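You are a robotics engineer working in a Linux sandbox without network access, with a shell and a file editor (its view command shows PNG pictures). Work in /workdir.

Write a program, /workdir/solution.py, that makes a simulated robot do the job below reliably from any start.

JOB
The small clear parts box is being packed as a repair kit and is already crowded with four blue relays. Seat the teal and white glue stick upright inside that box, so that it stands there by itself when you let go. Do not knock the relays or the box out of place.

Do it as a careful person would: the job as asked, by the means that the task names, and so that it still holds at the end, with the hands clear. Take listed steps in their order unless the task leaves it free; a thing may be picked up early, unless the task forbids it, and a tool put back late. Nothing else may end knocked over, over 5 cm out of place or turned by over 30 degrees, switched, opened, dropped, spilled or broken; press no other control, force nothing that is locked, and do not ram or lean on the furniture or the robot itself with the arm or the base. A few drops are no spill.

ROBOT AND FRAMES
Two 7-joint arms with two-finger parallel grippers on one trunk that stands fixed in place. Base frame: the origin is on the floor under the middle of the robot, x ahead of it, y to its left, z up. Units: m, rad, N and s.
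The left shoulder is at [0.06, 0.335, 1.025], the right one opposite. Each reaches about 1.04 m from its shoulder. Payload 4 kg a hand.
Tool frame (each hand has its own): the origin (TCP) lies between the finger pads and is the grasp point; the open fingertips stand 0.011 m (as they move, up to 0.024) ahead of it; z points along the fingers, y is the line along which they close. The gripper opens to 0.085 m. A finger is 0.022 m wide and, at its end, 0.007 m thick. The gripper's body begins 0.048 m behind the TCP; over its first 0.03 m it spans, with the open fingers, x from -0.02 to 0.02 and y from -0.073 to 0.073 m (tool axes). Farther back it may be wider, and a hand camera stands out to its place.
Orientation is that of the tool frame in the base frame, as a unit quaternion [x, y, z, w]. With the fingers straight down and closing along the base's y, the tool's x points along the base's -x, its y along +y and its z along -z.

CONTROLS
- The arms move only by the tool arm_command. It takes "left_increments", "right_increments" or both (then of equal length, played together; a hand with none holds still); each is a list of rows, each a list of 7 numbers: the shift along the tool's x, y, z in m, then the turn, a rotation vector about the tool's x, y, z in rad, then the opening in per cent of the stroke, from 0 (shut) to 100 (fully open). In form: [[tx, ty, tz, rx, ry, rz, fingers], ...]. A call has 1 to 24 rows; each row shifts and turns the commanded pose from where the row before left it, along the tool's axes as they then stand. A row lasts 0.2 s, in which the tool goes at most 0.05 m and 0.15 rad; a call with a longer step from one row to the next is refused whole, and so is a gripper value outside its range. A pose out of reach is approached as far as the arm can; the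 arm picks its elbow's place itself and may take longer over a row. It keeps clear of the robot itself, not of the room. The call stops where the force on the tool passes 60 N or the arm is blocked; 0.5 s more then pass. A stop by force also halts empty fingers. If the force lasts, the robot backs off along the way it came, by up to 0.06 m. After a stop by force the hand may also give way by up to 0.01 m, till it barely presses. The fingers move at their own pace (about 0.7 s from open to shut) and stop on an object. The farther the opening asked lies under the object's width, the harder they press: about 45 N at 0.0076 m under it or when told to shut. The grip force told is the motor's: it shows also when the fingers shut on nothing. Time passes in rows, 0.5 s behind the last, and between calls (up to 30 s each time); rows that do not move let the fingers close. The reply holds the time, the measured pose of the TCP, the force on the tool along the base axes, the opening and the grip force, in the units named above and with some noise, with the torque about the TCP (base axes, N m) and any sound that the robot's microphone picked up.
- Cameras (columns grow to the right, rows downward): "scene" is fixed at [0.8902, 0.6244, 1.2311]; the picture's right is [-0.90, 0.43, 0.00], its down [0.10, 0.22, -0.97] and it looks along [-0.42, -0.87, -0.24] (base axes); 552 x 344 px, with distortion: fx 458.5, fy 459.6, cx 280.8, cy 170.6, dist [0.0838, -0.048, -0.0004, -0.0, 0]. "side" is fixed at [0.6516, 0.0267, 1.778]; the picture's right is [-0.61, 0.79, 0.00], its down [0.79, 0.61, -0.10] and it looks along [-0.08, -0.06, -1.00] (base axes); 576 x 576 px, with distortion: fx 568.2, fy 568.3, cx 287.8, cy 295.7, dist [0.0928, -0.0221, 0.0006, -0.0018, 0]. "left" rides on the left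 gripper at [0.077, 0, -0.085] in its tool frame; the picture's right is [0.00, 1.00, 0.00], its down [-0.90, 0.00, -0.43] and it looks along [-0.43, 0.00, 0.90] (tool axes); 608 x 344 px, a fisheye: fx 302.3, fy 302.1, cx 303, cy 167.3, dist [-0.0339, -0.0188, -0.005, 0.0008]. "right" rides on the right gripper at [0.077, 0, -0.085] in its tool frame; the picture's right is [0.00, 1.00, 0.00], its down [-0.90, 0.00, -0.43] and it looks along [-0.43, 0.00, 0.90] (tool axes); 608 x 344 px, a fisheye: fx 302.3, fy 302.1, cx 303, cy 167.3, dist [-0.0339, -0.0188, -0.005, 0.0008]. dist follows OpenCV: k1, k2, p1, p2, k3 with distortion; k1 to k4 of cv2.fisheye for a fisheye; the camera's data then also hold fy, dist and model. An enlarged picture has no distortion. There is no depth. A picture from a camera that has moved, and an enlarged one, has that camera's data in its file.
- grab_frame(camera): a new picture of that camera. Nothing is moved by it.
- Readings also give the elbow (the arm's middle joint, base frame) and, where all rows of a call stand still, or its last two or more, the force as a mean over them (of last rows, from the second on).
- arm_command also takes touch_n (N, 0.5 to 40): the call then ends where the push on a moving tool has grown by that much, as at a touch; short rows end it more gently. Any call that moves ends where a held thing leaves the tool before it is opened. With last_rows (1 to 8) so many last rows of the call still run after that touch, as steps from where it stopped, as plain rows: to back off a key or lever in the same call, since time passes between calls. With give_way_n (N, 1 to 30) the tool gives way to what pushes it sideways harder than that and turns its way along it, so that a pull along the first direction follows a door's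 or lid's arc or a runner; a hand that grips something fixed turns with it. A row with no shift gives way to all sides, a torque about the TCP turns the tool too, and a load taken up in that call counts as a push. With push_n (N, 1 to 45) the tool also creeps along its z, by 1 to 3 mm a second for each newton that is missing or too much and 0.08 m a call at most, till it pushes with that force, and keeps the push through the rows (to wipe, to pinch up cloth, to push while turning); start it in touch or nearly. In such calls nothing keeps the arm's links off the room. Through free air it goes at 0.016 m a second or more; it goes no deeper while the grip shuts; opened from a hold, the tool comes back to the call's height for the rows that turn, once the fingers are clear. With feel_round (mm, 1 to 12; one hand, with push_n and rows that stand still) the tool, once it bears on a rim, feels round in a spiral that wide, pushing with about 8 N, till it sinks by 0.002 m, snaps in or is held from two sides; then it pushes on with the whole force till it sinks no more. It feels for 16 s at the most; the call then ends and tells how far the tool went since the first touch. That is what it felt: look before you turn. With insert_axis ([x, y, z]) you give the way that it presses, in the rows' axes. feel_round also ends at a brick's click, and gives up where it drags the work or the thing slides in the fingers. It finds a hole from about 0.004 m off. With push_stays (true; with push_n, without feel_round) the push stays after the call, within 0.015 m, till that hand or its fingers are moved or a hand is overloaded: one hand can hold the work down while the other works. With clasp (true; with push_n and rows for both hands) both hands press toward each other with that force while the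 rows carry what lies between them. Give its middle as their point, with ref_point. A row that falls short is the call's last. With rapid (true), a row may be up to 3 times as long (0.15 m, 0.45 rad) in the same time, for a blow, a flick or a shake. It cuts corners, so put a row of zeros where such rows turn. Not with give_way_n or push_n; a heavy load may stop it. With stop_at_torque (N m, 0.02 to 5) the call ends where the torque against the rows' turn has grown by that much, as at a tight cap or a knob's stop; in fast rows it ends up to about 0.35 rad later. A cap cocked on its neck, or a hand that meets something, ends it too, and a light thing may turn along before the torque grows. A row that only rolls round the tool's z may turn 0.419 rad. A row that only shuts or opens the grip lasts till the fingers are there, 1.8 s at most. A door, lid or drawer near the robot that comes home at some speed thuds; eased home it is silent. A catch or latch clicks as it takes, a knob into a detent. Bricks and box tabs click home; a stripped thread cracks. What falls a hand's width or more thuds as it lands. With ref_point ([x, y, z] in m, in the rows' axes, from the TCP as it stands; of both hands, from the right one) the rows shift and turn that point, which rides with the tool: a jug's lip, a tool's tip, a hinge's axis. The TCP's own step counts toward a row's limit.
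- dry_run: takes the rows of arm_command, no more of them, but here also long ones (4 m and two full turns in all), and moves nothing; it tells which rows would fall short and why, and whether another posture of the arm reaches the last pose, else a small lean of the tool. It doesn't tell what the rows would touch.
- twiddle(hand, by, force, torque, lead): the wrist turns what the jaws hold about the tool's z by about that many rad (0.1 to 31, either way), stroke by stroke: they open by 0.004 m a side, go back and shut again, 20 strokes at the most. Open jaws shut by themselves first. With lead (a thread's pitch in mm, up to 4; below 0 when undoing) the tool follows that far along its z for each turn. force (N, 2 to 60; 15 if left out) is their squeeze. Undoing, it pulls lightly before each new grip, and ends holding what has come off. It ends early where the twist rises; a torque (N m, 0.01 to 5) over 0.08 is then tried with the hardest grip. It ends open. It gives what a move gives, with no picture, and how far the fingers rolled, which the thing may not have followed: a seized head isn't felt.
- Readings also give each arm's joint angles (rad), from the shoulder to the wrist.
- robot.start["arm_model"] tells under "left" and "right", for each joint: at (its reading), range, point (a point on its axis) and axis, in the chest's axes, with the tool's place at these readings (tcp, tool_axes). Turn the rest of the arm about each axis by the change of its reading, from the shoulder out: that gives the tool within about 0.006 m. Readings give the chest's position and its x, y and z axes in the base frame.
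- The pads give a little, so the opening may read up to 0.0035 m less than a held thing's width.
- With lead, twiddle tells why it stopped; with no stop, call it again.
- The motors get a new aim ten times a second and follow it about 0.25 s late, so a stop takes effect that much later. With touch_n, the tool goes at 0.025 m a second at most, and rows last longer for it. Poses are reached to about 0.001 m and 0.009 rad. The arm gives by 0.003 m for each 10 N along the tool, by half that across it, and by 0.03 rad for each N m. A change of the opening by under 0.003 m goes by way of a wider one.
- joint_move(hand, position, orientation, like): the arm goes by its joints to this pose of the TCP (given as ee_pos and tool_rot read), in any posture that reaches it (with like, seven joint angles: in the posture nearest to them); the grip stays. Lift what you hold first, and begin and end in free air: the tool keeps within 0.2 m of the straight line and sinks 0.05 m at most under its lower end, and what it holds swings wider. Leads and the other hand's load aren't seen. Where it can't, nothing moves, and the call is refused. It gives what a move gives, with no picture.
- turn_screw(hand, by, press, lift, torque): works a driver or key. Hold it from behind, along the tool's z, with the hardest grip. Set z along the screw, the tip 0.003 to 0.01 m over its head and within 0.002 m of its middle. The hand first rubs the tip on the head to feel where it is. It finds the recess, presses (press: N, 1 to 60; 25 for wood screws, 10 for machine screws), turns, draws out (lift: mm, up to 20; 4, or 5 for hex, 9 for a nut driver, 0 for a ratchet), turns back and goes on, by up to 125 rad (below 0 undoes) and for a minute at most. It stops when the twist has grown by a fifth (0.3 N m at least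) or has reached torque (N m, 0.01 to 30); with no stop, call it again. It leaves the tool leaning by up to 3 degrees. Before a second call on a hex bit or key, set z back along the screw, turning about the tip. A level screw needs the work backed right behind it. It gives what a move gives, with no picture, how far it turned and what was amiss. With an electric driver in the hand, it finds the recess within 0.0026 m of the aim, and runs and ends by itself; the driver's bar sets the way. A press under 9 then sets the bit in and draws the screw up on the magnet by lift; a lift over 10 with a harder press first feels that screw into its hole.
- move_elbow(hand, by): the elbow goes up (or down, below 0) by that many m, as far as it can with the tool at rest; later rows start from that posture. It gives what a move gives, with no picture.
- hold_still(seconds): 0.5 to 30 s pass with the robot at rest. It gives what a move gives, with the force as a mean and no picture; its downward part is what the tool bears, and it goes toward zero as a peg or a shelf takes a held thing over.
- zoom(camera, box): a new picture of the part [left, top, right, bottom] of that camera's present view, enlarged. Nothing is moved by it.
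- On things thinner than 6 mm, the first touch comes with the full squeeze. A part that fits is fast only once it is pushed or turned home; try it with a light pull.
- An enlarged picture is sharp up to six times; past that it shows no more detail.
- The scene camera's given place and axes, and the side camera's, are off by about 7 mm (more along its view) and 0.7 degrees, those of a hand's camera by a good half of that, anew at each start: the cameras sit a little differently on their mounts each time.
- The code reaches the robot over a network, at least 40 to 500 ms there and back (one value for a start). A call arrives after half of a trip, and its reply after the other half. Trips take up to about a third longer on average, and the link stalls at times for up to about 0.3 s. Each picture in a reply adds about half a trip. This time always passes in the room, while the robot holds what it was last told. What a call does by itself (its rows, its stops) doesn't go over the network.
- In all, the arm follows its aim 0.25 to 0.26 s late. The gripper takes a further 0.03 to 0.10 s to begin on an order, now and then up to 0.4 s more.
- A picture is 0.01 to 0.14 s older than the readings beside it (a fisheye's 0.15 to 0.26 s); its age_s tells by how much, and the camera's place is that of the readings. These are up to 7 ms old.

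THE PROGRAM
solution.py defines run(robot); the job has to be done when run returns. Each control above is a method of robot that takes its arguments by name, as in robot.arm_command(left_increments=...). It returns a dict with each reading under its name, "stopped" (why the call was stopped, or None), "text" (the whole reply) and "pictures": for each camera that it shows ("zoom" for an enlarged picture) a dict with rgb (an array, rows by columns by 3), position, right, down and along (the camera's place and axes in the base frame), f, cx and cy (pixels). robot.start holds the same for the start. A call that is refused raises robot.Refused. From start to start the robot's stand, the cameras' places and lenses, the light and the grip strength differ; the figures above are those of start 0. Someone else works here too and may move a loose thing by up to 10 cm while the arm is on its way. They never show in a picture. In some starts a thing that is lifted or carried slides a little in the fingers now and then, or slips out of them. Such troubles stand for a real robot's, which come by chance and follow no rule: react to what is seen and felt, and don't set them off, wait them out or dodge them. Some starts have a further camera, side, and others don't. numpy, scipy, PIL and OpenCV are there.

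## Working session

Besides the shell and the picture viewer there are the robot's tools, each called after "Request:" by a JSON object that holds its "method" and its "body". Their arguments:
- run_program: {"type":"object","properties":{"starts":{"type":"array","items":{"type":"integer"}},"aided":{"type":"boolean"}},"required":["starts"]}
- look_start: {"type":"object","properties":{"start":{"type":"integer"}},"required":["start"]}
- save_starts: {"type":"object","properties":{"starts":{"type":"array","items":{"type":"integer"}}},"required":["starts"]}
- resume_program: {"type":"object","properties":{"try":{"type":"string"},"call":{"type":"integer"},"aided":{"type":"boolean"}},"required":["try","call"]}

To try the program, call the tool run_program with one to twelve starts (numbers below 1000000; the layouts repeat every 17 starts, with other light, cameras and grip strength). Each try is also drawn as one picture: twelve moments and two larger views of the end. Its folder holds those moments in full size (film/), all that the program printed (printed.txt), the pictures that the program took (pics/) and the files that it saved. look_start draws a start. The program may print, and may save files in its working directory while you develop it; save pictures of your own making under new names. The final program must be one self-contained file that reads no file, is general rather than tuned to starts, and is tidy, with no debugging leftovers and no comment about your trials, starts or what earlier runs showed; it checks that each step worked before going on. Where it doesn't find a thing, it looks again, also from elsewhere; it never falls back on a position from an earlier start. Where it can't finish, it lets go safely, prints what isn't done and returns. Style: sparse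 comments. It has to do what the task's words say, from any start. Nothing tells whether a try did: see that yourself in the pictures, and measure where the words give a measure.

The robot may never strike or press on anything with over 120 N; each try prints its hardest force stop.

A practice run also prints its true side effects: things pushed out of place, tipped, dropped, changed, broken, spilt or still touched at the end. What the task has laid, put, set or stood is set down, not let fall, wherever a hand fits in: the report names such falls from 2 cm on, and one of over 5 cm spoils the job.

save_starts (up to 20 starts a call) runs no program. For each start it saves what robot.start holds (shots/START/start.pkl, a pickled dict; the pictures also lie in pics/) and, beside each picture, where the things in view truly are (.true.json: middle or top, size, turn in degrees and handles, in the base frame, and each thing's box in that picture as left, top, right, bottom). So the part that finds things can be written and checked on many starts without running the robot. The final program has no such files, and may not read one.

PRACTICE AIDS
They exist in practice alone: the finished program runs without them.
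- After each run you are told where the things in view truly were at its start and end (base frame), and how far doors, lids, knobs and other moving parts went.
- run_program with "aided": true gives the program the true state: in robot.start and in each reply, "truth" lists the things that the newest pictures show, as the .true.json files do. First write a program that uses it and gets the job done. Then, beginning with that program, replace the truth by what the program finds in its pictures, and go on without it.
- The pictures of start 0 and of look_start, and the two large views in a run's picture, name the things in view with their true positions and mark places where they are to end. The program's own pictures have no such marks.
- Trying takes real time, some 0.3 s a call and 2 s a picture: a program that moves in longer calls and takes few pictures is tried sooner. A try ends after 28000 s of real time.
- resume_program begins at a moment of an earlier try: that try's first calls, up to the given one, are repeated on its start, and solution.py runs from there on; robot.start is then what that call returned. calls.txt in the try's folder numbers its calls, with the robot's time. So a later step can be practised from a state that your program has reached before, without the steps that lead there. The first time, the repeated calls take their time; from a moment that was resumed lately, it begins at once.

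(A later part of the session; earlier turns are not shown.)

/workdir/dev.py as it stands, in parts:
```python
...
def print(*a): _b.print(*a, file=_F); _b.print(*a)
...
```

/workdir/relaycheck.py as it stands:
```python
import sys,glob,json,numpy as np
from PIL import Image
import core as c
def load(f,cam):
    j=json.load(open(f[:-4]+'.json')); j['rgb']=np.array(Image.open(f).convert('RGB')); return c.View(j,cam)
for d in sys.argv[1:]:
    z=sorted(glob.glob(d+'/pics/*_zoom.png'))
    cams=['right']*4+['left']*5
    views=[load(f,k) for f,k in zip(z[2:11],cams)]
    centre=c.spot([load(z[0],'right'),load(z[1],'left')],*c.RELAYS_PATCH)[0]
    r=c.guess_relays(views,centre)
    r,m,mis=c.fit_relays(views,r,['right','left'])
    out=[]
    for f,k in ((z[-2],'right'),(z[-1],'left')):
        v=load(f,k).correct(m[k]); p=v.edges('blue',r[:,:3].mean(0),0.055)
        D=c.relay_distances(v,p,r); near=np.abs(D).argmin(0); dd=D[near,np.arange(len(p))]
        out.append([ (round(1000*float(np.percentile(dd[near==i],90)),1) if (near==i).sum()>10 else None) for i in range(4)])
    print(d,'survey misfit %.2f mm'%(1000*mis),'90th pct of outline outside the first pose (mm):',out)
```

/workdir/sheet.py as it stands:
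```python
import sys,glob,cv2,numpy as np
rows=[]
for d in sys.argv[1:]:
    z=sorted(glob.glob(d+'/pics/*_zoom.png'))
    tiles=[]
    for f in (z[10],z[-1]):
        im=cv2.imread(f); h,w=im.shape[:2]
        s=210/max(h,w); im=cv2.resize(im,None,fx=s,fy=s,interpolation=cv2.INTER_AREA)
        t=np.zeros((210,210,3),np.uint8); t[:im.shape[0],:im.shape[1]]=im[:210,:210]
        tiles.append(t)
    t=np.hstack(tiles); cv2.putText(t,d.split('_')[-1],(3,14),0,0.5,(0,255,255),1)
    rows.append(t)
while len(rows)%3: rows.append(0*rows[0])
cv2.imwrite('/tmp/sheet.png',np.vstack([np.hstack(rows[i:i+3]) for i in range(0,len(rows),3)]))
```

View /tmp/sheet.png

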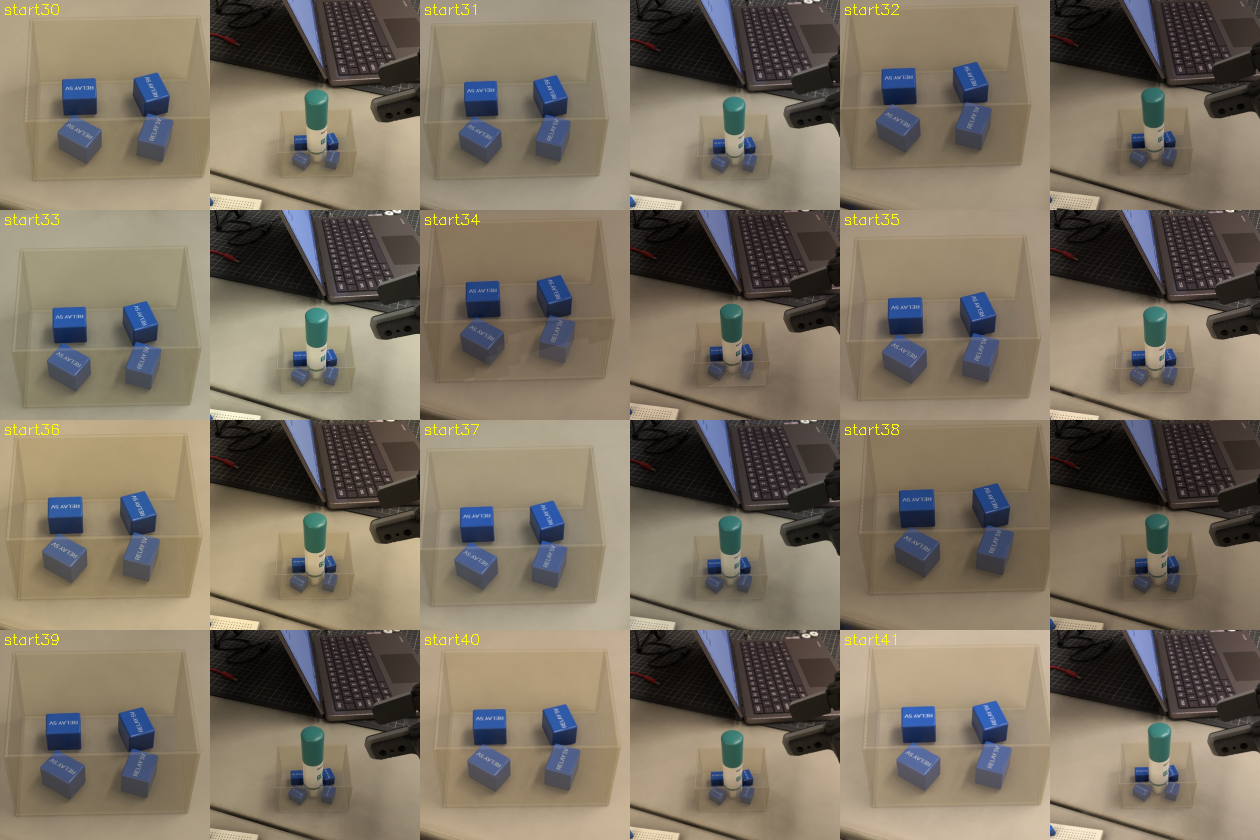

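Request:
{"method": "run_program", "body": {"starts": [742,1903,8264,15555,47086,90127,123458,250009,404040,611111,777772,999983]}}

```text
start 742: the program ran to its end; ended at 145 s after 97 calls; force stops 0; side effects: none; picture: runs/018_start742/film.png
truly, at the start (base frame, m): glue stick middle [0.7, 0.02, 0.908], turned -90.0 degrees; clear parts box middle [0.82, -0.005, 0.885], turned -70.0 degrees; fn key middle [0.75, -0.211, 0.876], slid to -0.0 (shut 0.0, open 0.001); left ctrl key middle [0.757, -0.229, 0.876], slid to -0.0 (shut 0.0, open 0.001); left alt key middle [0.765, -0.246, 0.876], slid to -0.0 (shut 0.0, open 0.001); left shift key middle [0.771, -0.215, 0.876], slid to -0.0 (shut 0.0, open 0.001); menu key middle [0.773, -0.266, 0.876], slid to -0.0 (shut 0.0, open 0.001); caps key middle [0.785, -0.204, 0.876], slid to -0.0 (shut 0.0, open 0.001); z key middle [0.783, -0.244, 0.876], slid to -0.0 (shut 0.0, open 0.001); x key middle [0.79, -0.261, 0.876], slid to -0.0 (shut 0.0, open 0.001); a key middle [0.795, -0.228, 0.876], slid to -0.0 (shut 0.0, open 0.001); tab key middle [0.8, -0.195, 0.876], slid to -0.0 (shut 0.0, open 0.001); s key middle [0.802, -0.245, 0.876], slid to -0.0 (shut 0.0, open 0.001); c key middle [0.798, -0.278, 0.876], slid to -0.0 (shut 0.0, open 0.001)
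truly, at the end (base frame, m): glue stick middle [0.819, -0.005, 0.91], turned -96.0 degrees; clear parts box middle [0.82, -0.005, 0.885], turned -70.0 degrees; fn key middle [0.75, -0.211, 0.876], slid to -0.0 (shut 0.0, open 0.001); left ctrl key middle [0.757, -0.229, 0.876], slid to -0.0 (shut 0.0, open 0.001); left alt key middle [0.765, -0.246, 0.876], slid to -0.0 (shut 0.0, open 0.001); left shift key middle [0.771, -0.215, 0.876], slid to -0.0 (shut 0.0, open 0.001); menu key middle [0.773, -0.266, 0.876], slid to -0.0 (shut 0.0, open 0.001); z key middle [0.783, -0.244, 0.876], slid to -0.0 (shut 0.0, open 0.001); caps key middle [0.785, -0.204, 0.876], slid to -0.0 (shut 0.0, open 0.001); x key middle [0.79, -0.261, 0.876], slid to -0.0 (shut 0.0, open 0.001); a key middle [0.795, -0.228, 0.876], slid to -0.0 (shut 0.0, open 0.001); tab key middle [0.8, -0.195, 0.876], slid to -0.0 (shut 0.0, open 0.001); s key middle [0.802, -0.245, 0.876], slid to -0.0 (shut 0.0, open 0.001); c key middle [0.798, -0.278, 0.876], slid to -0.0 (shut 0.0, open 0.001); q key middle [0.809, -0.217, 0.876], slid to -0.0 (shut 0.0, open 0.001); d key middle [0.81, -0.263, 0.876], slid to -0.0 (shut 0.0, open 0.001)
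truly, parts that move: fn key slides from 0 (shut) to 1 (open) mm: -0 at the start, -0 to -0 on the way, -0 at the end; left ctrl key slides from 0 (shut) to 1 (open) mm: -0 at the start, -0 to -0 on the way, -0 at the end; left alt key slides from 0 (shut) to 1 (open) mm: -0 at the start, -0 to -0 on the way, -0 at the end; left shift key slides from 0 (shut) to 1 (open) mm: -0 at the start, -0 to -0 on the way, -0 at the end; menu key slides from 0 (shut) to 1 (open) mm: -0 at the start, -0 to -0 on the way, -0 at the end; caps key slides from 0 (shut) to 1 (open) mm: -0 at the start, -0 to -0 on the way, -0 at the end; z key slides from 0 (shut) to 1 (open) mm: -0 at the start, -0 to -0 on the way, -0 at the end; x key slides from 0 (shut) to 1 (open) mm: -0 at the start, -0 to -0 on the way, -0 at the end
The glue stick stands in the box.

start 1903: the program ran to its end; ended at 150 s after 98 calls; force stops 0; side effects: none; picture: runs/018_start1903/film.png
truly, at the start (base frame, m): glue stick middle [0.7, 0.02, 0.908], turned -90.0 degrees; clear parts box middle [0.82, -0.005, 0.885], turned -70.0 degrees; blue relay middle [0.796, 0.002, 0.869], turned -90.0 degrees
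truly, at the end (base frame, m): glue stick middle [0.819, -0.004, 0.91], turned -96.0 degrees; clear parts box middle [0.82, -0.005, 0.885], turned -70.0 degrees; fn key middle [0.75, -0.211, 0.876], slid to -0.0 (shut 0.0, open 0.001); left ctrl key middle [0.757, -0.228, 0.876], slid to -0.0 (shut 0.0, open 0.001); left alt key middle [0.765, -0.246, 0.876], slid to -0.0 (shut 0.0, open 0.001); left shift key middle [0.771, -0.215, 0.876], slid to -0.0 (shut 0.0, open 0.001); menu key middle [0.773, -0.266, 0.876], slid to -0.0 (shut 0.0, open 0.001); z key middle [0.783, -0.243, 0.876], slid to -0.0 (shut 0.0, open 0.001); caps key middle [0.785, -0.204, 0.876], slid to -0.0 (shut 0.0, open 0.001); x key middle [0.79, -0.261, 0.876], slid to -0.0 (shut 0.0, open 0.001); a key middle [0.795, -0.228, 0.876], slid to -0.0 (shut 0.0, open 0.001); tab key middle [0.8, -0.195, 0.876], slid to -0.0 (shut 0.0, open 0.001); s key middle [0.803, -0.245, 0.876], slid to -0.0 (shut 0.0, open 0.001); c key middle [0.798, -0.278, 0.876], slid to -0.0 (shut 0.0, open 0.001); q key middle [0.809, -0.217, 0.876], slid to -0.0 (shut 0.0, open 0.001); d key middle [0.81, -0.263, 0.876], slid to -0.0 (shut 0.0, open 0.001)
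truly, parts that move: fn key slides from 0 (shut) to 1 (open) mm: -0 at the start, -0 to -0 on the way, -0 at the end; left ctrl key slides from 0 (shut) to 1 (open) mm: -0 at the start, -0 to -0 on the way, -0 at the end; left alt key slides from 0 (shut) to 1 (open) mm: -0 at the start, -0 to -0 on the way, -0 at the end; left shift key slides from 0 (shut) to 1 (open) mm: -0 at the start, -0 to -0 on the way, -0 at the end; menu key slides from 0 (shut) to 1 (open) mm: -0 at the start, -0 to -0 on the way, -0 at the end; z key slides from 0 (shut) to 1 (open) mm: -0 at the start, -0 to -0 on the way, -0 at the end; caps key slides from 0 (shut) to 1 (open) mm: -0 at the start, -0 to -0 on the way, -0 at the end; x key slides from 0 (shut) to 1 (open) mm: -0 at the start, -0 to -0 on the way, -0 at the end
The glue stick stands in the box.

start 8264: the program ran to its end; ended at 139 s after 102 calls; force stops 0; side effects: none; picture: runs/018_start8264/film.png
truly, at the start (base frame, m): glue stick middle [0.7, 0.02, 0.908], turned -90.0 degrees; clear parts box middle [0.82, -0.005, 0.885], turned -70.0 degrees; fn key middle [0.75, -0.211, 0.876], slid to -0.0 (shut 0.0, open 0.001); left ctrl key middle [0.757, -0.228, 0.876], slid to -0.0 (shut 0.0, open 0.001); left alt key middle [0.765, -0.246, 0.876], slid to -0.0 (shut 0.0, open 0.001); left shift key middle [0.771, -0.215, 0.876], slid to -0.0 (shut 0.0, open 0.001)
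truly, at the end (base frame, m): glue stick middle [0.818, -0.003, 0.91], turned -96.0 degrees; clear parts box middle [0.82, -0.005, 0.885], turned -70.0 degrees; fn key middle [0.75, -0.211, 0.876], slid to -0.0 (shut 0.0, open 0.001); left ctrl key middle [0.757, -0.228, 0.876], slid to -0.0 (shut 0.0, open 0.001); left alt key middle [0.765, -0.246, 0.876], slid to -0.0 (shut 0.0, open 0.001); left shift key middle [0.771, -0.215, 0.876], slid to -0.0 (shut 0.0, open 0.001); menu key middle [0.773, -0.266, 0.876], slid to -0.0 (shut 0.0, open 0.001); z key middle [0.783, -0.243, 0.876], slid to -0.0 (shut 0.0, open 0.001); caps key middle [0.785, -0.204, 0.876], slid to -0.0 (shut 0.0, open 0.001); x key middle [0.79, -0.261, 0.876], slid to -0.0 (shut 0.0, open 0.001); a key middle [0.795, -0.228, 0.876], slid to -0.0 (shut 0.0, open 0.001); tab key middle [0.8, -0.195, 0.876], slid to -0.0 (shut 0.0, open 0.001); s key middle [0.803, -0.245, 0.876], slid to -0.0 (shut 0.0, open 0.001); c key middle [0.798, -0.278, 0.876], slid to -0.0 (shut 0.0, open 0.001); q key middle [0.809, -0.217, 0.876], slid to -0.0 (shut 0.0, open 0.001); d key middle [0.81, -0.263, 0.876], slid to -0.0 (shut 0.0, open 0.001)
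truly, parts that move: fn key slides from 0 (shut) to 1 (open) mm: -0 at the start, -0 to -0 on the way, -0 at the end; left ctrl key slides from 0 (shut) to 1 (open) mm: -0 at the start, -0 to -0 on the way, -0 at the end; left alt key slides from 0 (shut) to 1 (open) mm: -0 at the start, -0 to -0 on the way, -0 at the end; left shift key slides from 0 (shut) to 1 (open) mm: -0 at the start, -0 to -0 on the way, -0 at the end; menu key slides from 0 (shut) to 1 (open) mm: -0 at the start, -0 to -0 on the way, -0 at the end; z key slides from 0 (shut) to 1 (open) mm: -0 at the start, -0 to -0 on the way, -0 at the end; caps key slides from 0 (shut) to 1 (open) mm: -0 at the start, -0 to -0 on the way, -0 at the end; x key slides from 0 (shut) to 1 (open) mm: -0 at the start, -0 to -0 on the way, -0 at the end
The glue stick stands in the box.

start 15555: the program ran to its end; ended at 157 s after 97 calls; force stops 0; side effects: none; picture: runs/018_start15555/film.png
truly, at the start (base frame, m): glue stick middle [0.65, 0.02, 0.908], turned -90.0 degrees; clear parts box middle [0.77, -0.005, 0.885], turned -70.0 degrees
truly, at the end (base frame, m): glue stick middle [0.768, -0.004, 0.91], turned -97.0 degrees; clear parts box middle [0.769, -0.005, 0.885], turned -70.0 degrees; fn key middle [0.7, -0.211, 0.876], slid to -0.0 (shut 0.0, open 0.001); left ctrl key middle [0.707, -0.228, 0.876], slid to -0.0 (shut 0.0, open 0.001); left alt key middle [0.715, -0.246, 0.876], slid to -0.0 (shut 0.0, open 0.001); left shift key middle [0.721, -0.215, 0.876], slid to -0.0 (shut 0.0, open 0.001); menu key middle [0.723, -0.266, 0.876], slid to -0.0 (shut 0.0, open 0.001); z key middle [0.733, -0.243, 0.876], slid to -0.0 (shut 0.0, open 0.001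); caps key middle [0.735, -0.204, 0.876], slid to -0.0 (shut 0.0, open 0.001); a key middle [0.745, -0.228, 0.876], slid to -0.0 (shut 0.0, open 0.001); x key middle [0.74, -0.261, 0.876], slid to -0.0 (shut 0.0, open 0.001); tab key middle [0.75, -0.195, 0.876], slid to -0.0 (shut 0.0, open 0.001); s key middle [0.753, -0.245, 0.876], slid to -0.0 (shut 0.0, open 0.001); c key middle [0.748, -0.278, 0.876], slid to -0.0 (shut 0.0, open 0.001); q key middle [0.759, -0.217, 0.876], slid to -0.0 (shut 0.0, open 0.001); d key middle [0.76, -0.263, 0.876], slid to -0.0 (shut 0.0, open 0.001)
truly, parts that move: fn key slides from 0 (shut) to 1 (open) mm: -0 at the start, -0 to -0 on the way, -0 at the end; left ctrl key slides from 0 (shut) to 1 (open) mm: -0 at the start, -0 to -0 on the way, -0 at the end; left alt key slides from 0 (shut) to 1 (open) mm: -0 at the start, -0 to -0 on the way, -0 at the end; left shift key slides from 0 (shut) to 1 (open) mm: -0 at the start, -0 to -0 on the way, -0 at the end; menu key slides from 0 (shut) to 1 (open) mm: -0 at the start, -0 to -0 on the way, -0 at the end; z key slides from 0 (shut) to 1 (open) mm: -0 at the start, -0 to -0 on the way, -0 at the end; caps key slides from 0 (shut) to 1 (open) mm: -0 at the start, -0 to -0 on the way, -0 at the end; a key slides from 0 (shut) to 1 (open) mm: -0 at the start, -0 to -0 on the way, -0 at the end
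The glue stick stands in the box.

start 47086: the program ran to its end; ended at 153 s after 102 calls; force stops 0; side effects: none; picture: runs/018_start47086/film.png
truly, at the start (base frame, m): glue stick middle [0.7, 0.02, 0.908], turned -90.0 degrees; clear parts box middle [0.82, -0.005, 0.885], turned -70.0 degrees
truly, at the end (base frame, m): glue stick middle [0.818, -0.004, 0.91], turned -96.0 degrees; clear parts box middle [0.819, -0.005, 0.885], turned -70.0 degrees; fn key middle [0.75, -0.211, 0.876], slid to -0.0 (shut 0.0, open 0.001); left ctrl key middle [0.757, -0.228, 0.876], slid to -0.0 (shut 0.0, open 0.001); left alt key middle [0.765, -0.246, 0.876], slid to -0.0 (shut 0.0, open 0.001); left shift key middle [0.771, -0.215, 0.876], slid to -0.0 (shut 0.0, open 0.001); menu key middle [0.773, -0.266, 0.876], slid to -0.0 (shut 0.0, open 0.001); z key middle [0.783, -0.243, 0.876], slid to -0.0 (shut 0.0, open 0.001); caps key middle [0.785, -0.204, 0.876], slid to -0.0 (shut 0.0, open 0.001); x key middle [0.79, -0.261, 0.876], slid to -0.0 (shut 0.0, open 0.001); a key middle [0.795, -0.228, 0.876], slid to -0.0 (shut 0.0, open 0.001); tab key middle [0.8, -0.195, 0.876], slid to -0.0 (shut 0.0, open 0.001); s key middle [0.803, -0.245, 0.876], slid to -0.0 (shut 0.0, open 0.001); c key middle [0.798, -0.278, 0.876], slid to -0.0 (shut 0.0, open 0.001); q key middle [0.809, -0.217, 0.876], slid to -0.0 (shut 0.0, open 0.001); d key middle [0.81, -0.263, 0.876], slid to -0.0 (shut 0.0, open 0.001)
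truly, parts that move: fn key slides from 0 (shut) to 1 (open) mm: -0 at the start, -0 to -0 on the way, -0 at the end; left ctrl key slides from 0 (shut) to 1 (open) mm: -0 at the start, -0 to -0 on the way, -0 at the end; left alt key slides from 0 (shut) to 1 (open) mm: -0 at the start, -0 to -0 on the way, -0 at the end; left shift key slides from 0 (shut) to 1 (open) mm: -0 at the start, -0 to -0 on the way, -0 at the end; menu key slides from 0 (shut) to 1 (open) mm: -0 at the start, -0 to -0 on the way, -0 at the end; z key slides from 0 (shut) to 1 (open) mm: -0 at the start, -0 to -0 on the way, -0 at the end; caps key slides from 0 (shut) to 1 (open) mm: -0 at the start, -0 to -0 on the way, -0 at the end; x key slides from 0 (shut) to 1 (open) mm: -0 at the start, -0 to -0 on the way, -0 at the end
The glue stick stands in the box.

start 90127: the program ran to its end; ended at 273 s after 189 calls; force stops 0; side effects: none; picture: runs/018_start90127/film.png
truly, at the start (base frame, m): glue stick middle [0.75, 0.02, 0.908], turned -90.0 degrees; clear parts box middle [0.87, -0.005, 0.885], turned -70.0 degrees
truly, at the end (base frame, m): glue stick middle [0.868, -0.005, 0.91], turned -99.0 degrees; clear parts box middle [0.869, -0.005, 0.885], turned -70.0 degrees; fn key middle [0.8, -0.211, 0.876], slid to -0.0 (shut 0.0, open 0.001); left ctrl key middle [0.807, -0.229, 0.876], slid to -0.0 (shut 0.0, open 0.001); left alt key middle [0.815, -0.246, 0.876], slid to -0.0 (shut 0.0, open 0.001); left shift key middle [0.821, -0.215, 0.876], slid to -0.0 (shut 0.0, open 0.001); menu key middle [0.823, -0.266, 0.876], slid to -0.0 (shut 0.0, open 0.001); z key middle [0.833, -0.244, 0.876], slid to -0.0 (shut 0.0, open 0.001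); caps key middle [0.835, -0.204, 0.876], slid to -0.0 (shut 0.0, open 0.001); x key middle [0.84, -0.261, 0.876], slid to -0.0 (shut 0.0, open 0.001); a key middle [0.845, -0.228, 0.876], slid to -0.0 (shut 0.0, open 0.001); tab key middle [0.85, -0.195, 0.876], slid to -0.0 (shut 0.0, open 0.001); s key middle [0.852, -0.245, 0.876], slid to -0.0 (shut 0.0, open 0.001); c key middle [0.848, -0.278, 0.876], slid to -0.0 (shut 0.0, open 0.001); q key middle [0.859, -0.217, 0.876], slid to -0.0 (shut 0.0, open 0.001); d key middle [0.86, -0.263, 0.876], slid to -0.0 (shut 0.0, open 0.001)
truly, parts that move: fn key slides from 0 (shut) to 1 (open) mm: -0 at the start, -0 to -0 on the way, -0 at the end; left ctrl key slides from 0 (shut) to 1 (open) mm: -0 at the start, -0 to -0 on the way, -0 at the end; left alt key slides from 0 (shut) to 1 (open) mm: -0 at the start, -0 to -0 on the way, -0 at the end; left shift key slides from 0 (shut) to 1 (open) mm: -0 at the start, -0 to -0 on the way, -0 at the end; menu key slides from 0 (shut) to 1 (open) mm: -0 at the start, -0 to -0 on the way, -0 at the end; z key slides from 0 (shut) to 1 (open) mm: -0 at the start, -0 to -0 on the way, -0 at the end; caps key slides from 0 (shut) to 1 (open) mm: -0 at the start, -0 to -0 on the way, -0 at the end; x key slides from 0 (shut) to 1 (open) mm: -0 at the start, -0 to -0 on the way, -0 at the end
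The glue stick stands in the box.

start 123458: the program ran to its end; ended at 171 s after 98 calls; force stops 0; side effects: none; picture: runs/018_start123458/film.png
truly, at the start (base frame, m): glue stick middle [0.75, 0.02, 0.908], turned -90.0 degrees; clear parts box middle [0.87, -0.005, 0.885], turned -70.0 degrees; fn key middle [0.8, -0.211, 0.876], slid to -0.0 (shut 0.0, open 0.001); left ctrl key middle [0.807, -0.228, 0.876], slid to -0.0 (shut 0.0, open 0.001); left shift key middle [0.821, -0.215, 0.876], slid to -0.0 (shut 0.0, open 0.001); left alt key middle [0.815, -0.246, 0.876], slid to -0.0 (shut 0.0, open 0.001)
truly, at the end (base frame, m): glue stick middle [0.869, -0.003, 0.91], turned -95.0 degrees; clear parts box middle [0.87, -0.005, 0.885], turned -70.0 degrees; fn key middle [0.8, -0.211, 0.876], slid to -0.0 (shut 0.0, open 0.001); left ctrl key middle [0.807, -0.228, 0.876], slid to -0.0 (shut 0.0, open 0.001); left alt key middle [0.815, -0.246, 0.876], slid to -0.0 (shut 0.0, open 0.001); left shift key middle [0.821, -0.215, 0.876], slid to -0.0 (shut 0.0, open 0.001); menu key middle [0.823, -0.266, 0.876], slid to -0.0 (shut 0.0, open 0.001); z key middle [0.833, -0.243, 0.876], slid to -0.0 (shut 0.0, open 0.001); caps key middle [0.835, -0.204, 0.876], slid to -0.0 (shut 0.0, open 0.001); x key middle [0.84, -0.261, 0.876], slid to -0.0 (shut 0.0, open 0.001); a key middle [0.845, -0.228, 0.876], slid to -0.0 (shut 0.0, open 0.001); tab key middle [0.85, -0.195, 0.876], slid to -0.0 (shut 0.0, open 0.001); s key middle [0.853, -0.245, 0.876], slid to -0.0 (shut 0.0, open 0.001); c key middle [0.848, -0.278, 0.876], slid to -0.0 (shut 0.0, open 0.001); q key middle [0.859, -0.217, 0.876], slid to -0.0 (shut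 0.0, open 0.001); d key middle [0.86, -0.263, 0.876], slid to -0.0 (shut 0.0, open 0.001)
truly, parts that move: fn key slides from 0 (shut) to 1 (open) mm: -0 at the start, -0 to -0 on the way, -0 at the end; left ctrl key slides from 0 (shut) to 1 (open) mm: -0 at the start, -0 to -0 on the way, -0 at the end; left shift key slides from 0 (shut) to 1 (open) mm: -0 at the start, -0 to -0 on the way, -0 at the end; left alt key slides from 0 (shut) to 1 (open) mm: -0 at the start, -0 to -0 on the way, -0 at the end; menu key slides from 0 (shut) to 1 (open) mm: -0 at the start, -0 to -0 on the way, -0 at the end; z key slides from 0 (shut) to 1 (open) mm: -0 at the start, -0 to -0 on the way, -0 at the end; caps key slides from 0 (shut) to 1 (open) mm: -0 at the start, -0 to -0 on the way, -0 at the end; x key slides from 0 (shut) to 1 (open) mm: -0 at the start, -0 to -0 on the way, -0 at the end
The glue stick stands in the box.

start 250009: the program ran to its end; ended at 137 s after 98 calls; force stops 0; side effects: none; picture: runs/018_start250009/film.png
truly, at the start (base frame, m): glue stick middle [0.75, 0.02, 0.908], turned -90.0 degrees; clear parts box middle [0.87, -0.005, 0.885], turned -70.0 degrees
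truly, at the end (base frame, m): glue stick middle [0.868, -0.005, 0.91], turned -100.0 degrees; clear parts box middle [0.87, -0.005, 0.885], turned -70.0 degrees; fn key middle [0.8, -0.211, 0.876], slid to -0.0 (shut 0.0, open 0.001); left ctrl key middle [0.807, -0.229, 0.876], slid to -0.0 (shut 0.0, open 0.001); left alt key middle [0.815, -0.246, 0.876], slid to -0.0 (shut 0.0, open 0.001); left shift key middle [0.821, -0.215, 0.876], slid to -0.0 (shut 0.0, open 0.001); menu key middle [0.823, -0.266, 0.876], slid to -0.0 (shut 0.0, open 0.001); z key middle [0.833, -0.244, 0.876], slid to -0.0 (shut 0.0, open 0.001); caps key middle [0.835, -0.204, 0.876], slid to -0.0 (shut 0.0, open 0.001); x key middle [0.84, -0.261, 0.876], slid to -0.0 (shut 0.0, open 0.001); a key middle [0.845, -0.228, 0.876], slid to -0.0 (shut 0.0, open 0.001); tab key middle [0.85, -0.195, 0.876], slid to -0.0 (shut 0.0, open 0.001); s key middle [0.852, -0.245, 0.876], slid to -0.0 (shut 0.0, open 0.001); c key middle [0.848, -0.278, 0.876], slid to -0.0 (shut 0.0, open 0.001); q key middle [0.859, -0.217, 0.876], slid to -0.0 (shut 0.0, open 0.001); d key middle [0.86, -0.263, 0.876], slid to -0.0 (shut 0.0, open 0.001)
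truly, parts that move: fn key slides from 0 (shut) to 1 (open) mm: -0 at the start, -0 to -0 on the way, -0 at the end; left ctrl key slides from 0 (shut) to 1 (open) mm: -0 at the start, -0 to -0 on the way, -0 at the end; left alt key slides from 0 (shut) to 1 (open) mm: -0 at the start, -0 to -0 on the way, -0 at the end; left shift key slides from 0 (shut) to 1 (open) mm: -0 at the start, -0 to -0 on the way, -0 at the end; menu key slides from 0 (shut) to 1 (open) mm: -0 at the start, -0 to -0 on the way, -0 at the end; z key slides from 0 (shut) to 1 (open) mm: -0 at the start, -0 to -0 on the way, -0 at the end; caps key slides from 0 (shut) to 1 (open) mm: -0 at the start, -0 to -0 on the way, -0 at the end; x key slides from 0 (shut) to 1 (open) mm: -0 at the start, -0 to -0 on the way, -0 at the end
The glue stick stands in the box.

start 404040: the program ran to its end; ended at 153 s after 98 calls; force stops 0; side effects: none; picture: runs/018_start404040/film.png
truly, at the start (base frame, m): glue stick middle [0.75, 0.02, 0.908], turned -90.0 degrees; clear parts box middle [0.87, -0.005, 0.885], turned -70.0 degrees
truly, at the end (base frame, m): glue stick middle [0.869, -0.003, 0.91], turned -95.0 degrees; clear parts box middle [0.869, -0.005, 0.885], turned -70.0 degrees; fn key middle [0.8, -0.211, 0.876], slid to -0.0 (shut 0.0, open 0.001); left ctrl key middle [0.807, -0.229, 0.876], slid to -0.0 (shut 0.0, open 0.001); left alt key middle [0.815, -0.246, 0.876], slid to -0.0 (shut 0.0, open 0.001); left shift key middle [0.821, -0.215, 0.876], slid to -0.0 (shut 0.0, open 0.001); menu key middle [0.823, -0.266, 0.876], slid to -0.0 (shut 0.0, open 0.001); z key middle [0.833, -0.244, 0.876], slid to -0.0 (shut 0.0, open 0.001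); caps key middle [0.835, -0.204, 0.876], slid to -0.0 (shut 0.0, open 0.001); x key middle [0.84, -0.261, 0.876], slid to -0.0 (shut 0.0, open 0.001); a key middle [0.845, -0.228, 0.876], slid to -0.0 (shut 0.0, open 0.001); tab key middle [0.85, -0.195, 0.876], slid to -0.0 (shut 0.0, open 0.001); s key middle [0.852, -0.245, 0.876], slid to -0.0 (shut 0.0, open 0.001); c key middle [0.848, -0.278, 0.876], slid to -0.0 (shut 0.0, open 0.001); q key middle [0.859, -0.217, 0.876], slid to -0.0 (shut 0.0, open 0.001); d key middle [0.86, -0.263, 0.876], slid to -0.0 (shut 0.0, open 0.001)
truly, parts that move: fn key slides from 0 (shut) to 1 (open) mm: -0 at the start, -0 to -0 on the way, -0 at the end; left ctrl key slides from 0 (shut) to 1 (open) mm: -0 at the start, -0 to -0 on the way, -0 at the end; left alt key slides from 0 (shut) to 1 (open) mm: -0 at the start, -0 to -0 on the way, -0 at the end; left shift key slides from 0 (shut) to 1 (open) mm: -0 at the start, -0 to -0 on the way, -0 at the end; menu key slides from 0 (shut) to 1 (open) mm: -0 at the start, -0 to -0 on the way, -0 at the end; z key slides from 0 (shut) to 1 (open) mm: -0 at the start, -0 to -0 on the way, -0 at the end; caps key slides from 0 (shut) to 1 (open) mm: -0 at the start, -0 to -0 on the way, -0 at the end; x key slides from 0 (shut) to 1 (open) mm: -0 at the start, -0 to -0 on the way, -0 at the end
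The glue stick stands in the box.

start 611111: the program ran to its end; ended at 137 s after 101 calls; force stops 0; side effects: none; picture: runs/018_start611111/film.png
truly, at the start (base frame, m): glue stick middle [0.7, 0.02, 0.908], turned -90.0 degrees; clear parts box middle [0.82, -0.005, 0.885], turned -70.0 degrees
truly, at the end (base frame, m): glue stick middle [0.818, -0.004, 0.91], turned -96.0 degrees; clear parts box middle [0.819, -0.005, 0.885], turned -70.0 degrees; fn key middle [0.75, -0.211, 0.876], slid to -0.0 (shut 0.0, open 0.001); left ctrl key middle [0.757, -0.229, 0.876], slid to -0.0 (shut 0.0, open 0.001); left alt key middle [0.765, -0.246, 0.876], slid to -0.0 (shut 0.0, open 0.001); left shift key middle [0.771, -0.215, 0.876], slid to -0.0 (shut 0.0, open 0.001); menu key middle [0.773, -0.266, 0.876], slid to -0.0 (shut 0.0, open 0.001); z key middle [0.783, -0.244, 0.876], slid to -0.0 (shut 0.0, open 0.001); caps key middle [0.785, -0.204, 0.876], slid to -0.0 (shut 0.0, open 0.001); x key middle [0.79, -0.261, 0.876], slid to -0.0 (shut 0.0, open 0.001); a key middle [0.795, -0.228, 0.876], slid to -0.0 (shut 0.0, open 0.001); tab key middle [0.8, -0.195, 0.876], slid to -0.0 (shut 0.0, open 0.001); s key middle [0.802, -0.245, 0.876], slid to -0.0 (shut 0.0, open 0.001); c key middle [0.798, -0.278, 0.876], slid to -0.0 (shut 0.0, open 0.001); q key middle [0.809, -0.217, 0.876], slid to -0.0 (shut 0.0, open 0.001); d key middle [0.81, -0.263, 0.876], slid to -0.0 (shut 0.0, open 0.001)
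truly, parts that move: fn key slides from 0 (shut) to 1 (open) mm: -0 at the start, -0 to -0 on the way, -0 at the end; left ctrl key slides from 0 (shut) to 1 (open) mm: -0 at the start, -0 to -0 on the way, -0 at the end; left alt key slides from 0 (shut) to 1 (open) mm: -0 at the start, -0 to -0 on the way, -0 at the end; left shift key slides from 0 (shut) to 1 (open) mm: -0 at the start, -0 to -0 on the way, -0 at the end; menu key slides from 0 (shut) to 1 (open) mm: -0 at the start, -0 to -0 on the way, -0 at the end; z key slides from 0 (shut) to 1 (open) mm: -0 at the start, -0 to -0 on the way, -0 at the end; caps key slides from 0 (shut) to 1 (open) mm: -0 at the start, -0 to -0 on the way, -0 at the end; x key slides from 0 (shut) to 1 (open) mm: -0 at the start, -0 to -0 on the way, -0 at the end
The glue stick stands in the box.

start 777772: the program ran to its end; ended at 169 s after 98 calls; force stops 0; side effects: none; picture: runs/018_start777772/film.png
truly, at the start (base frame, m): glue stick middle [0.7, 0.02, 0.908], turned -90.0 degrees; clear parts box middle [0.82, -0.005, 0.885], turned -70.0 degrees; fn key middle [0.75, -0.211, 0.876], slid to -0.0 (shut 0.0, open 0.001); left ctrl key middle [0.757, -0.228, 0.876], slid to -0.0 (shut 0.0, open 0.001); left alt key middle [0.765, -0.246, 0.876], slid to -0.0 (shut 0.0, open 0.001); left shift key middle [0.771, -0.215, 0.876], slid to -0.0 (shut 0.0, open 0.001); menu key middle [0.773, -0.266, 0.876], slid to -0.0 (shut 0.0, open 0.001); caps key middle [0.785, -0.204, 0.876], slid to -0.0 (shut 0.0, open 0.001); z key middle [0.783, -0.243, 0.876], slid to -0.0 (shut 0.0, open 0.001); x key middle [0.79, -0.261, 0.876], slid to -0.0 (shut 0.0, open 0.001); a key middle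 [0.795, -0.228, 0.876], slid to -0.0 (shut 0.0, open 0.001); tab key middle [0.8, -0.195, 0.876], slid to -0.0 (shut 0.0, open 0.001); s key middle [0.803, -0.245, 0.876], slid to -0.0 (shut 0.0, open 0.001); c key middle [0.798, -0.278, 0.876], slid to -0.0 (shut 0.0, open 0.001); q key middle [0.809, -0.217, 0.876], slid to -0.0 (shut 0.0, open 0.001)
truly, at the end (base frame, m): glue stick middle [0.819, -0.004, 0.91], turned -96.0 degrees; clear parts box middle [0.82, -0.005, 0.885], turned -70.0 degrees; fn key middle [0.75, -0.211, 0.876], slid to -0.0 (shut 0.0, open 0.001); left ctrl key middle [0.757, -0.228, 0.876], slid to -0.0 (shut 0.0, open 0.001); left alt key middle [0.765, -0.246, 0.876], slid to -0.0 (shut 0.0, open 0.001); left shift key middle [0.771, -0.215, 0.876], slid to -0.0 (shut 0.0, open 0.001); menu key middle [0.773, -0.266, 0.876], slid to -0.0 (shut 0.0, open 0.001); z key middle [0.783, -0.243, 0.876], slid to -0.0 (shut 0.0, open 0.001); caps key middle [0.785, -0.204, 0.876], slid to -0.0 (shut 0.0, open 0.001); x key middle [0.79, -0.261, 0.876], slid to -0.0 (shut 0.0, open 0.001); a key middle [0.795, -0.228, 0.876], slid to -0.0 (shut 0.0, open 0.001); tab key middle [0.8, -0.195, 0.876], slid to -0.0 (shut 0.0, open 0.001); s key middle [0.803, -0.245, 0.876], slid to -0.0 (shut 0.0, open 0.001); c key middle [0.798, -0.278, 0.876], slid to -0.0 (shut 0.0, open 0.001); q key middle [0.809, -0.217, 0.876], slid to -0.0 (shut 0.0, open 0.001); d key middle [0.81, -0.263, 0.876], slid to -0.0 (shut 0.0, open 0.001)
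truly, parts that move: fn key slides from 0 (shut) to 1 (open) mm: -0 at the start, -0 to -0 on the way, -0 at the end; left ctrl key slides from 0 (shut) to 1 (open) mm: -0 at the start, -0 to -0 on the way, -0 at the end; left alt key slides from 0 (shut) to 1 (open) mm: -0 at the start, -0 to -0 on the way, -0 at the end; left shift key slides from 0 (shut) to 1 (open) mm: -0 at the start, -0 to -0 on the way, -0 at the end; menu key slides from 0 (shut) to 1 (open) mm: -0 at the start, -0 to -0 on the way, -0 at the end; caps key slides from 0 (shut) to 1 (open) mm: -0 at the start, -0 to -0 on the way, -0 at the end; z key slides from 0 (shut) to 1 (open) mm: -0 at the start, -0 to -0 on the way, -0 at the end; x key slides from 0 (shut) to 1 (open) mm: -0 at the start, -0 to -0 on the way, -0 at the end
The glue stick stands in the box.

start 999983: the program ran to its end; ended at 136 s after 102 calls; force stops 0; side effects: none; picture: runs/018_start999983/film.png
truly, at the start (base frame, m): glue stick middle [0.65, 0.02, 0.908], turned -90.0 degrees; clear parts box middle [0.77, -0.005, 0.885], turned -70.0 degrees
truly, at the end (base frame, m): glue stick middle [0.768, -0.004, 0.91], turned -98.0 degrees; clear parts box middle [0.77, -0.005, 0.885], turned -70.0 degrees; fn key middle [0.7, -0.211, 0.876], slid to -0.0 (shut 0.0, open 0.001); left ctrl key middle [0.707, -0.229, 0.876], slid to -0.0 (shut 0.0, open 0.001); left alt key middle [0.715, -0.246, 0.876], slid to -0.0 (shut 0.0, open 0.001); left shift key middle [0.721, -0.215, 0.876], slid to -0.0 (shut 0.0, open 0.001); menu key middle [0.723, -0.266, 0.876], slid to -0.0 (shut 0.0, open 0.001); z key middle [0.733, -0.244, 0.876], slid to -0.0 (shut 0.0, open 0.001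); caps key middle [0.735, -0.204, 0.876], slid to -0.0 (shut 0.0, open 0.001); a key middle [0.745, -0.228, 0.876], slid to -0.0 (shut 0.0, open 0.001); x key middle [0.74, -0.261, 0.876], slid to -0.0 (shut 0.0, open 0.001); tab key middle [0.75, -0.195, 0.876], slid to -0.0 (shut 0.0, open 0.001); s key middle [0.752, -0.245, 0.876], slid to -0.0 (shut 0.0, open 0.001); c key middle [0.748, -0.278, 0.876], slid to -0.0 (shut 0.0, open 0.001); q key middle [0.759, -0.217, 0.876], slid to -0.0 (shut 0.0, open 0.001); d key middle [0.76, -0.263, 0.876], slid to -0.0 (shut 0.0, open 0.001)
truly, parts that move: fn key slides from 0 (shut) to 1 (open) mm: -0 at the start, -0 to -0 on the way, -0 at the end; left ctrl key slides from 0 (shut) to 1 (open) mm: -0 at the start, -0 to -0 on the way, -0 at the end; left alt key slides from 0 (shut) to 1 (open) mm: -0 at the start, -0 to -0 on the way, -0 at the end; left shift key slides from 0 (shut) to 1 (open) mm: -0 at the start, -0 to -0 on the way, -0 at the end; menu key slides from 0 (shut) to 1 (open) mm: -0 at the start, -0 to -0 on the way, -0 at the end; z key slides from 0 (shut) to 1 (open) mm: -0 at the start, -0 to -0 on the way, -0 at the end; caps key slides from 0 (shut) to 1 (open) mm: -0 at the start, -0 to -0 on the way, -0 at the end; a key slides from 0 (shut) to 1 (open) mm: -0 at the start, -0 to -0 on the way, -0 at the end
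The glue stick stands in the box.
```

```bash
cd /workdir && sed -n 62,125p runs/018_start90127/calls.txt | paste - - - ; python3 relaycheck.py runs/018_start*; python3 sheet.py runs/018_start*; ls runs/018_start90127/pics/*.png | xargs -n1 basename | tr '\n' ' '
```

```text
62 90.0 s zoom	63 90.4 s zoom	64 93.0 s arm_command
65 94.5 s hold_still	66 94.7 s zoom	67 97.9 s arm_command
68 99.4 s hold_still	69 99.6 s zoom	70 101.4 s arm_command
71 102.9 s hold_still	72 105.1 s arm_command	73 106.6 s hold_still
74 107.9 s arm_command	75 109.4 s hold_still	76 111.9 s arm_command
77 113.5 s hold_still	78 119.2 s joint_move	79 120.7 s hold_still
80 122.2 s arm_command	81 123.7 s hold_still	82 125.5 s arm_command
83 127.0 s hold_still	84 130.7 s joint_move	85 132.2 s hold_still
86 133.1 s arm_command	87 134.6 s hold_still	88 135.6 s arm_command
89 137.2 s hold_still	90 137.4 s grab_frame	91 137.7 s grab_frame
92 138.1 s grab_frame	93 138.3 s grab_frame	94 138.7 s zoom
95 139.0 s zoom	96 140.8 s arm_command	97 142.3 s hold_still
98 143.2 s arm_command	99 144.7 s hold_still	100 144.9 s grab_frame
101 145.3 s grab_frame	102 145.6 s grab_frame	103 145.9 s grab_frame
104 146.3 s zoom	105 146.6 s zoom	106 148.9 s arm_command
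107 150.4 s hold_still	108 150.6 s zoom	109 152.8 s arm_command
110 154.3 s hold_still	111 154.6 s zoom	112 157.9 s arm_command
113 159.4 s hold_still	114 159.6 s zoom	115 161.7 s arm_command
116 163.2 s hold_still	117 163.4 s zoom	118 166.4 s arm_command
119 168.0 s hold_still	120 170.1 s arm_command	121 171.6 s hold_still
122 171.8 s zoom	123 174.1 s arm_command	124 175.6 s hold_still
125 175.8 s zoom		
runs/018_start123458 survey misfit 0.19 mm 90th pct of outline outside the first pose (mm): [[0.3, 0.1, 0.2, 0.0], [0.1, 0.0, 0.4, 0.1]]
runs/018_start15555 survey misfit 0.17 mm 90th pct of outline outside the first pose (mm): [[0.6, 0.7, 0.8, -0.2], [0.2, 0.4, 0.3, 0.5]]
runs/018_start1903 survey misfit 0.13 mm 90th pct of outline outside the first pose (mm): [[0.2, 0.2, 0.1, -0.2], [0.2, 0.1, 0.3, 0.3]]
runs/018_start250009 survey misfit 0.19 mm 90th pct of outline outside the first pose (mm): [[0.4, 0.5, 0.5, -0.3], [0.2, 0.0, 0.2, 0.2]]
runs/018_start404040 survey misfit 0.16 mm 90th pct of outline outside the first pose (mm): [[0.3, 0.2, 0.1, 0.2], [0.3, 0.1, 0.4, -0.0]]
runs/018_start47086 survey misfit 0.24 mm 90th pct of outline outside the first pose (mm): [[0.1, 0.1, 0.1, -0.1], [0.3, 0.1, 0.0, 0.0]]
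runs/018_start611111 survey misfit 0.22 mm 90th pct of outline outside the first pose (mm): [[0.3, 0.2, 0.0, 0.2], [0.7, 0.3, 0.6, 0.6]]
runs/018_start742 survey misfit 0.09 mm 90th pct of outline outside the first pose (mm): [[1.0, 0.3, 0.3, -0.2], [0.4, 0.2, 0.2, 0.1]]
runs/018_start777772 survey misfit 0.12 mm 90th pct of outline outside the first pose (mm): [[0.4, 0.5, 0.4, -0.2], [0.5, 0.1, 0.3, 0.1]]
runs/018_start8264 survey misfit 0.08 mm 90th pct of outline outside the first pose (mm): [[0.5, 0.4, 0.4, -0.2], [0.4, 0.3, 0.3, 0.2]]
runs/018_start90127 survey misfit 0.13 mm 90th pct of outline outside the first pose (mm): [[0.2, 0.2, 0.2, -0.2], [0.3, 0.2, 0.3, 0.1]]
runs/018_start999983 survey misfit 0.08 mm 90th pct of outline outside the first pose (mm): [[0.4, 0.4, -0.1, 0.3], [0.3, 0.7, 0.4, 0.4]]
000_left.png 000_right.png 000_scene.png 000_side.png 016_scene.png 017_side.png 018_right.png 019_left.png 020_zoom.png 021_zoom.png 025_zoom.png 028_zoom.png 032_zoom.png 036_zoom.png 042_zoom.png 046_zoom.png 049_zoom.png 053_zoom.png 057_zoom.png 063_scene.png 064_side.png 065_right.png 066_left.png 067_zoom.png 068_zoom.png 075_zoom.png 076_zoom.png 079_zoom.png 083_zoom.png 109_scene.png 110_side.png 111_right.png 112_left.png 113_zoom.png 114_zoom.png 120_scene.png 121_side.png 122_right.png 123_left.png 124_zoom.png 125_zoom.png 128_zoom.png 132_zoom.png 135_zoom.png 139_zoom.png 145_zoom.png 148_zoom.png 151_zoom.png 155_zoom.png 158_zoom.png 164_scene.png 165_side.png 166_right.png 167_left.png 168_zoom.png 169_zoom.png 175_zoom.png 176_zoom.png 179_zoom.png 183_zoom.png 194_zoom.png 195_zoom.png 198_zoom.png 199_zoom.png 202_zoom.png 203_zoom.png 207_zoom.png 208_zoom.png 213_zoom.png 214_zoom.png 
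```

View /workdir/runs/018_start90127/film.png

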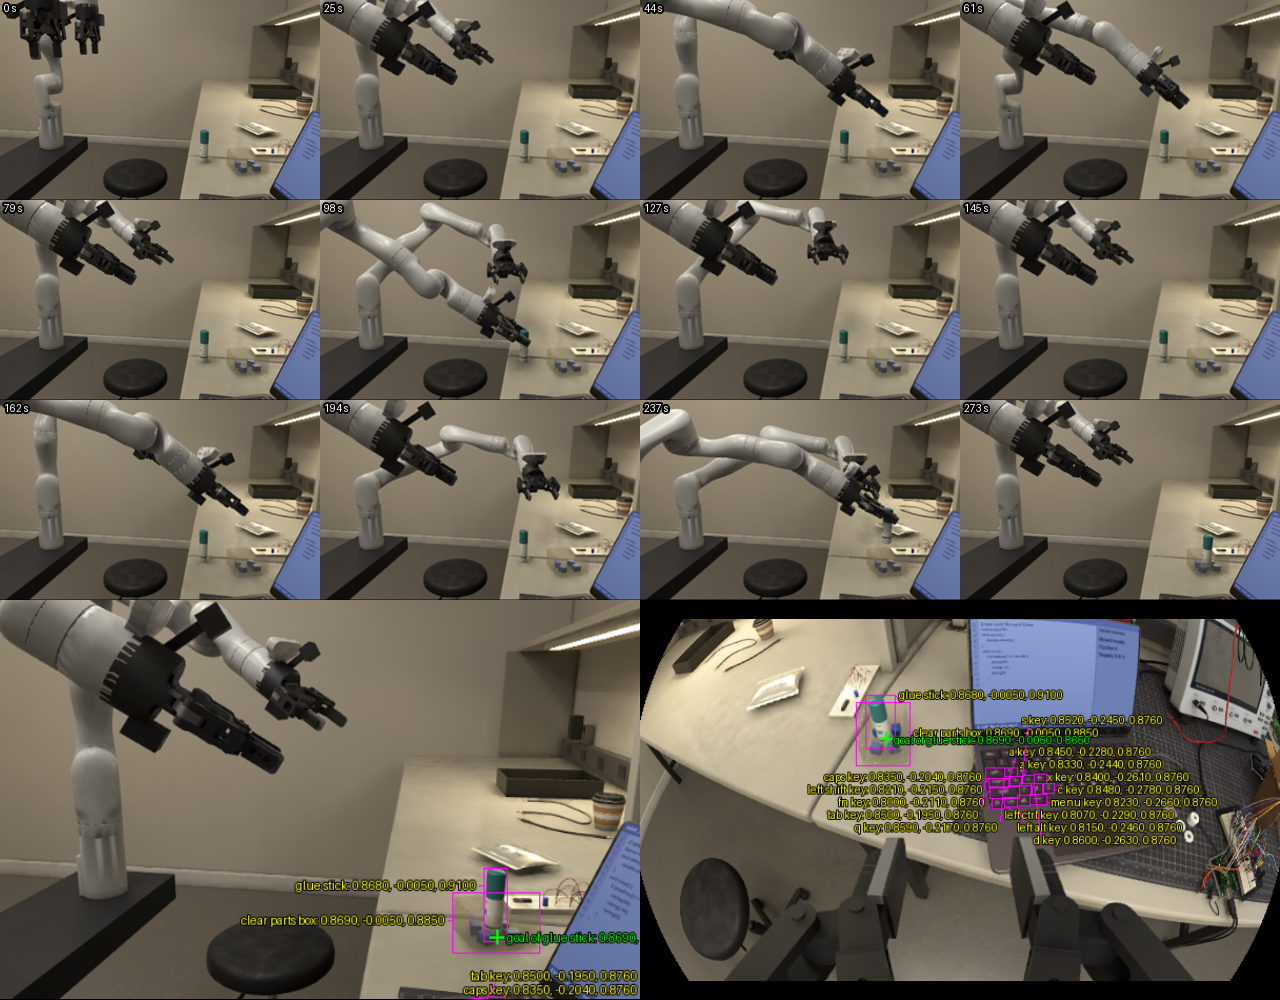

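```bash
cd /workdir && cp solution.py final_v3.py && cat > solution.py <<'EOF'
def run(robot):
    print([l for l in robot.start["text"].splitlines() if any(k in l for k in ("right_ee_pos", "right_grip", "right_finger", "stop", "heard", "left the", "sound"))], robot.start.get("stopped"))
EOF
```

```text
(no output)
```

Request:
{"method": "resume_program", "body": {"try": "018_start90127", "call": 71, "aided": true}}

```text
start 90127: the program ran to its end; ended at 101 s after 0 calls; force stops 0; side effects: glue stick is still touched; picture: runs/019_start90127/film.png
truly, at the start (base frame, m): glue stick middle [0.75, 0.02, 0.908], turned -90.0 degrees; clear parts box middle [0.87, -0.005, 0.885], turned -70.0 degrees
truly, at the end (base frame, m): glue stick middle [0.75, 0.02, 0.909], turned -90.0 degrees; clear parts box middle [0.87, -0.005, 0.885], turned -70.0 degrees; blue relay middle [0.846, 0.002, 0.869], turned -90.0 degrees; blue relay middle [0.856, -0.026, 0.869], turned -53.0 degrees; blue relay middle [0.883, 0.015, 0.869], turned -16.0 degrees; blue relay middle [0.893, -0.013, 0.869], turned 21.0 degrees; backtick key middle [0.864, -0.184, 0.876], slid to -0.0 (shut 0.0, open 0.001); fn key middle [0.8, -0.211, 0.876], slid to -0.0 (shut 0.0, open 0.001); tab key middle [0.85, -0.195, 0.876], slid to -0.0 (shut 0.0, open 0.001); caps key middle [0.835, -0.204, 0.876], slid to -0.0 (shut 0.0, open 0.001); esc key middle [0.882, -0.181, 0.876], slid to -0.0 (shut 0.0, open 0.001); left shift key middle [0.821, -0.215, 0.876], slid to -0.0 (shut 0.0, open 0.001); 1 key middle [0.871, -0.201, 0.876], slid to -0.0 (shut 0.0, open 0.001); left ctrl key middle [0.807, -0.229, 0.876], slid to -0.0 (shut 0.0, open 0.001);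 neighbour's breadboard middle [0.983, 0.125, 0.871], turned -80.0 degrees; q key middle [0.859, -0.217, 0.876], slid to -0.0 (shut 0.0, open 0.001)
truly, parts that move: fn key slides from 0 (shut) to 1 (open) mm: -0 at the start, -0 to -0 on the way, -0 at the end; left ctrl key slides from 0 (shut) to 1 (open) mm: -0 at the start, -0 to -0 on the way, -0 at the end; left alt key slides from 0 (shut) to 1 (open) mm: -0 at the start, -0 to -0 on the way, -0 at the end; left shift key slides from 0 (shut) to 1 (open) mm: -0 at the start, -0 to -0 on the way, -0 at the end; menu key slides from 0 (shut) to 1 (open) mm: -0 at the start, -0 to -0 on the way, -0 at the end; z key slides from 0 (shut) to 1 (open) mm: -0 at the start, -0 to -0 on the way, -0 at the end; caps key slides from 0 (shut) to 1 (open) mm: -0 at the start, -0 to -0 on the way, -0 at the end; x key slides from 0 (shut) to 1 (open) mm: -0 at the start, -0 to -0 on the way, -0 at the end
['right_ee_pos: [0.7491, 0.0202, 0.9404]', 'right_grip_width: 0.0245', 'right_finger_force: 27.7'] None
```

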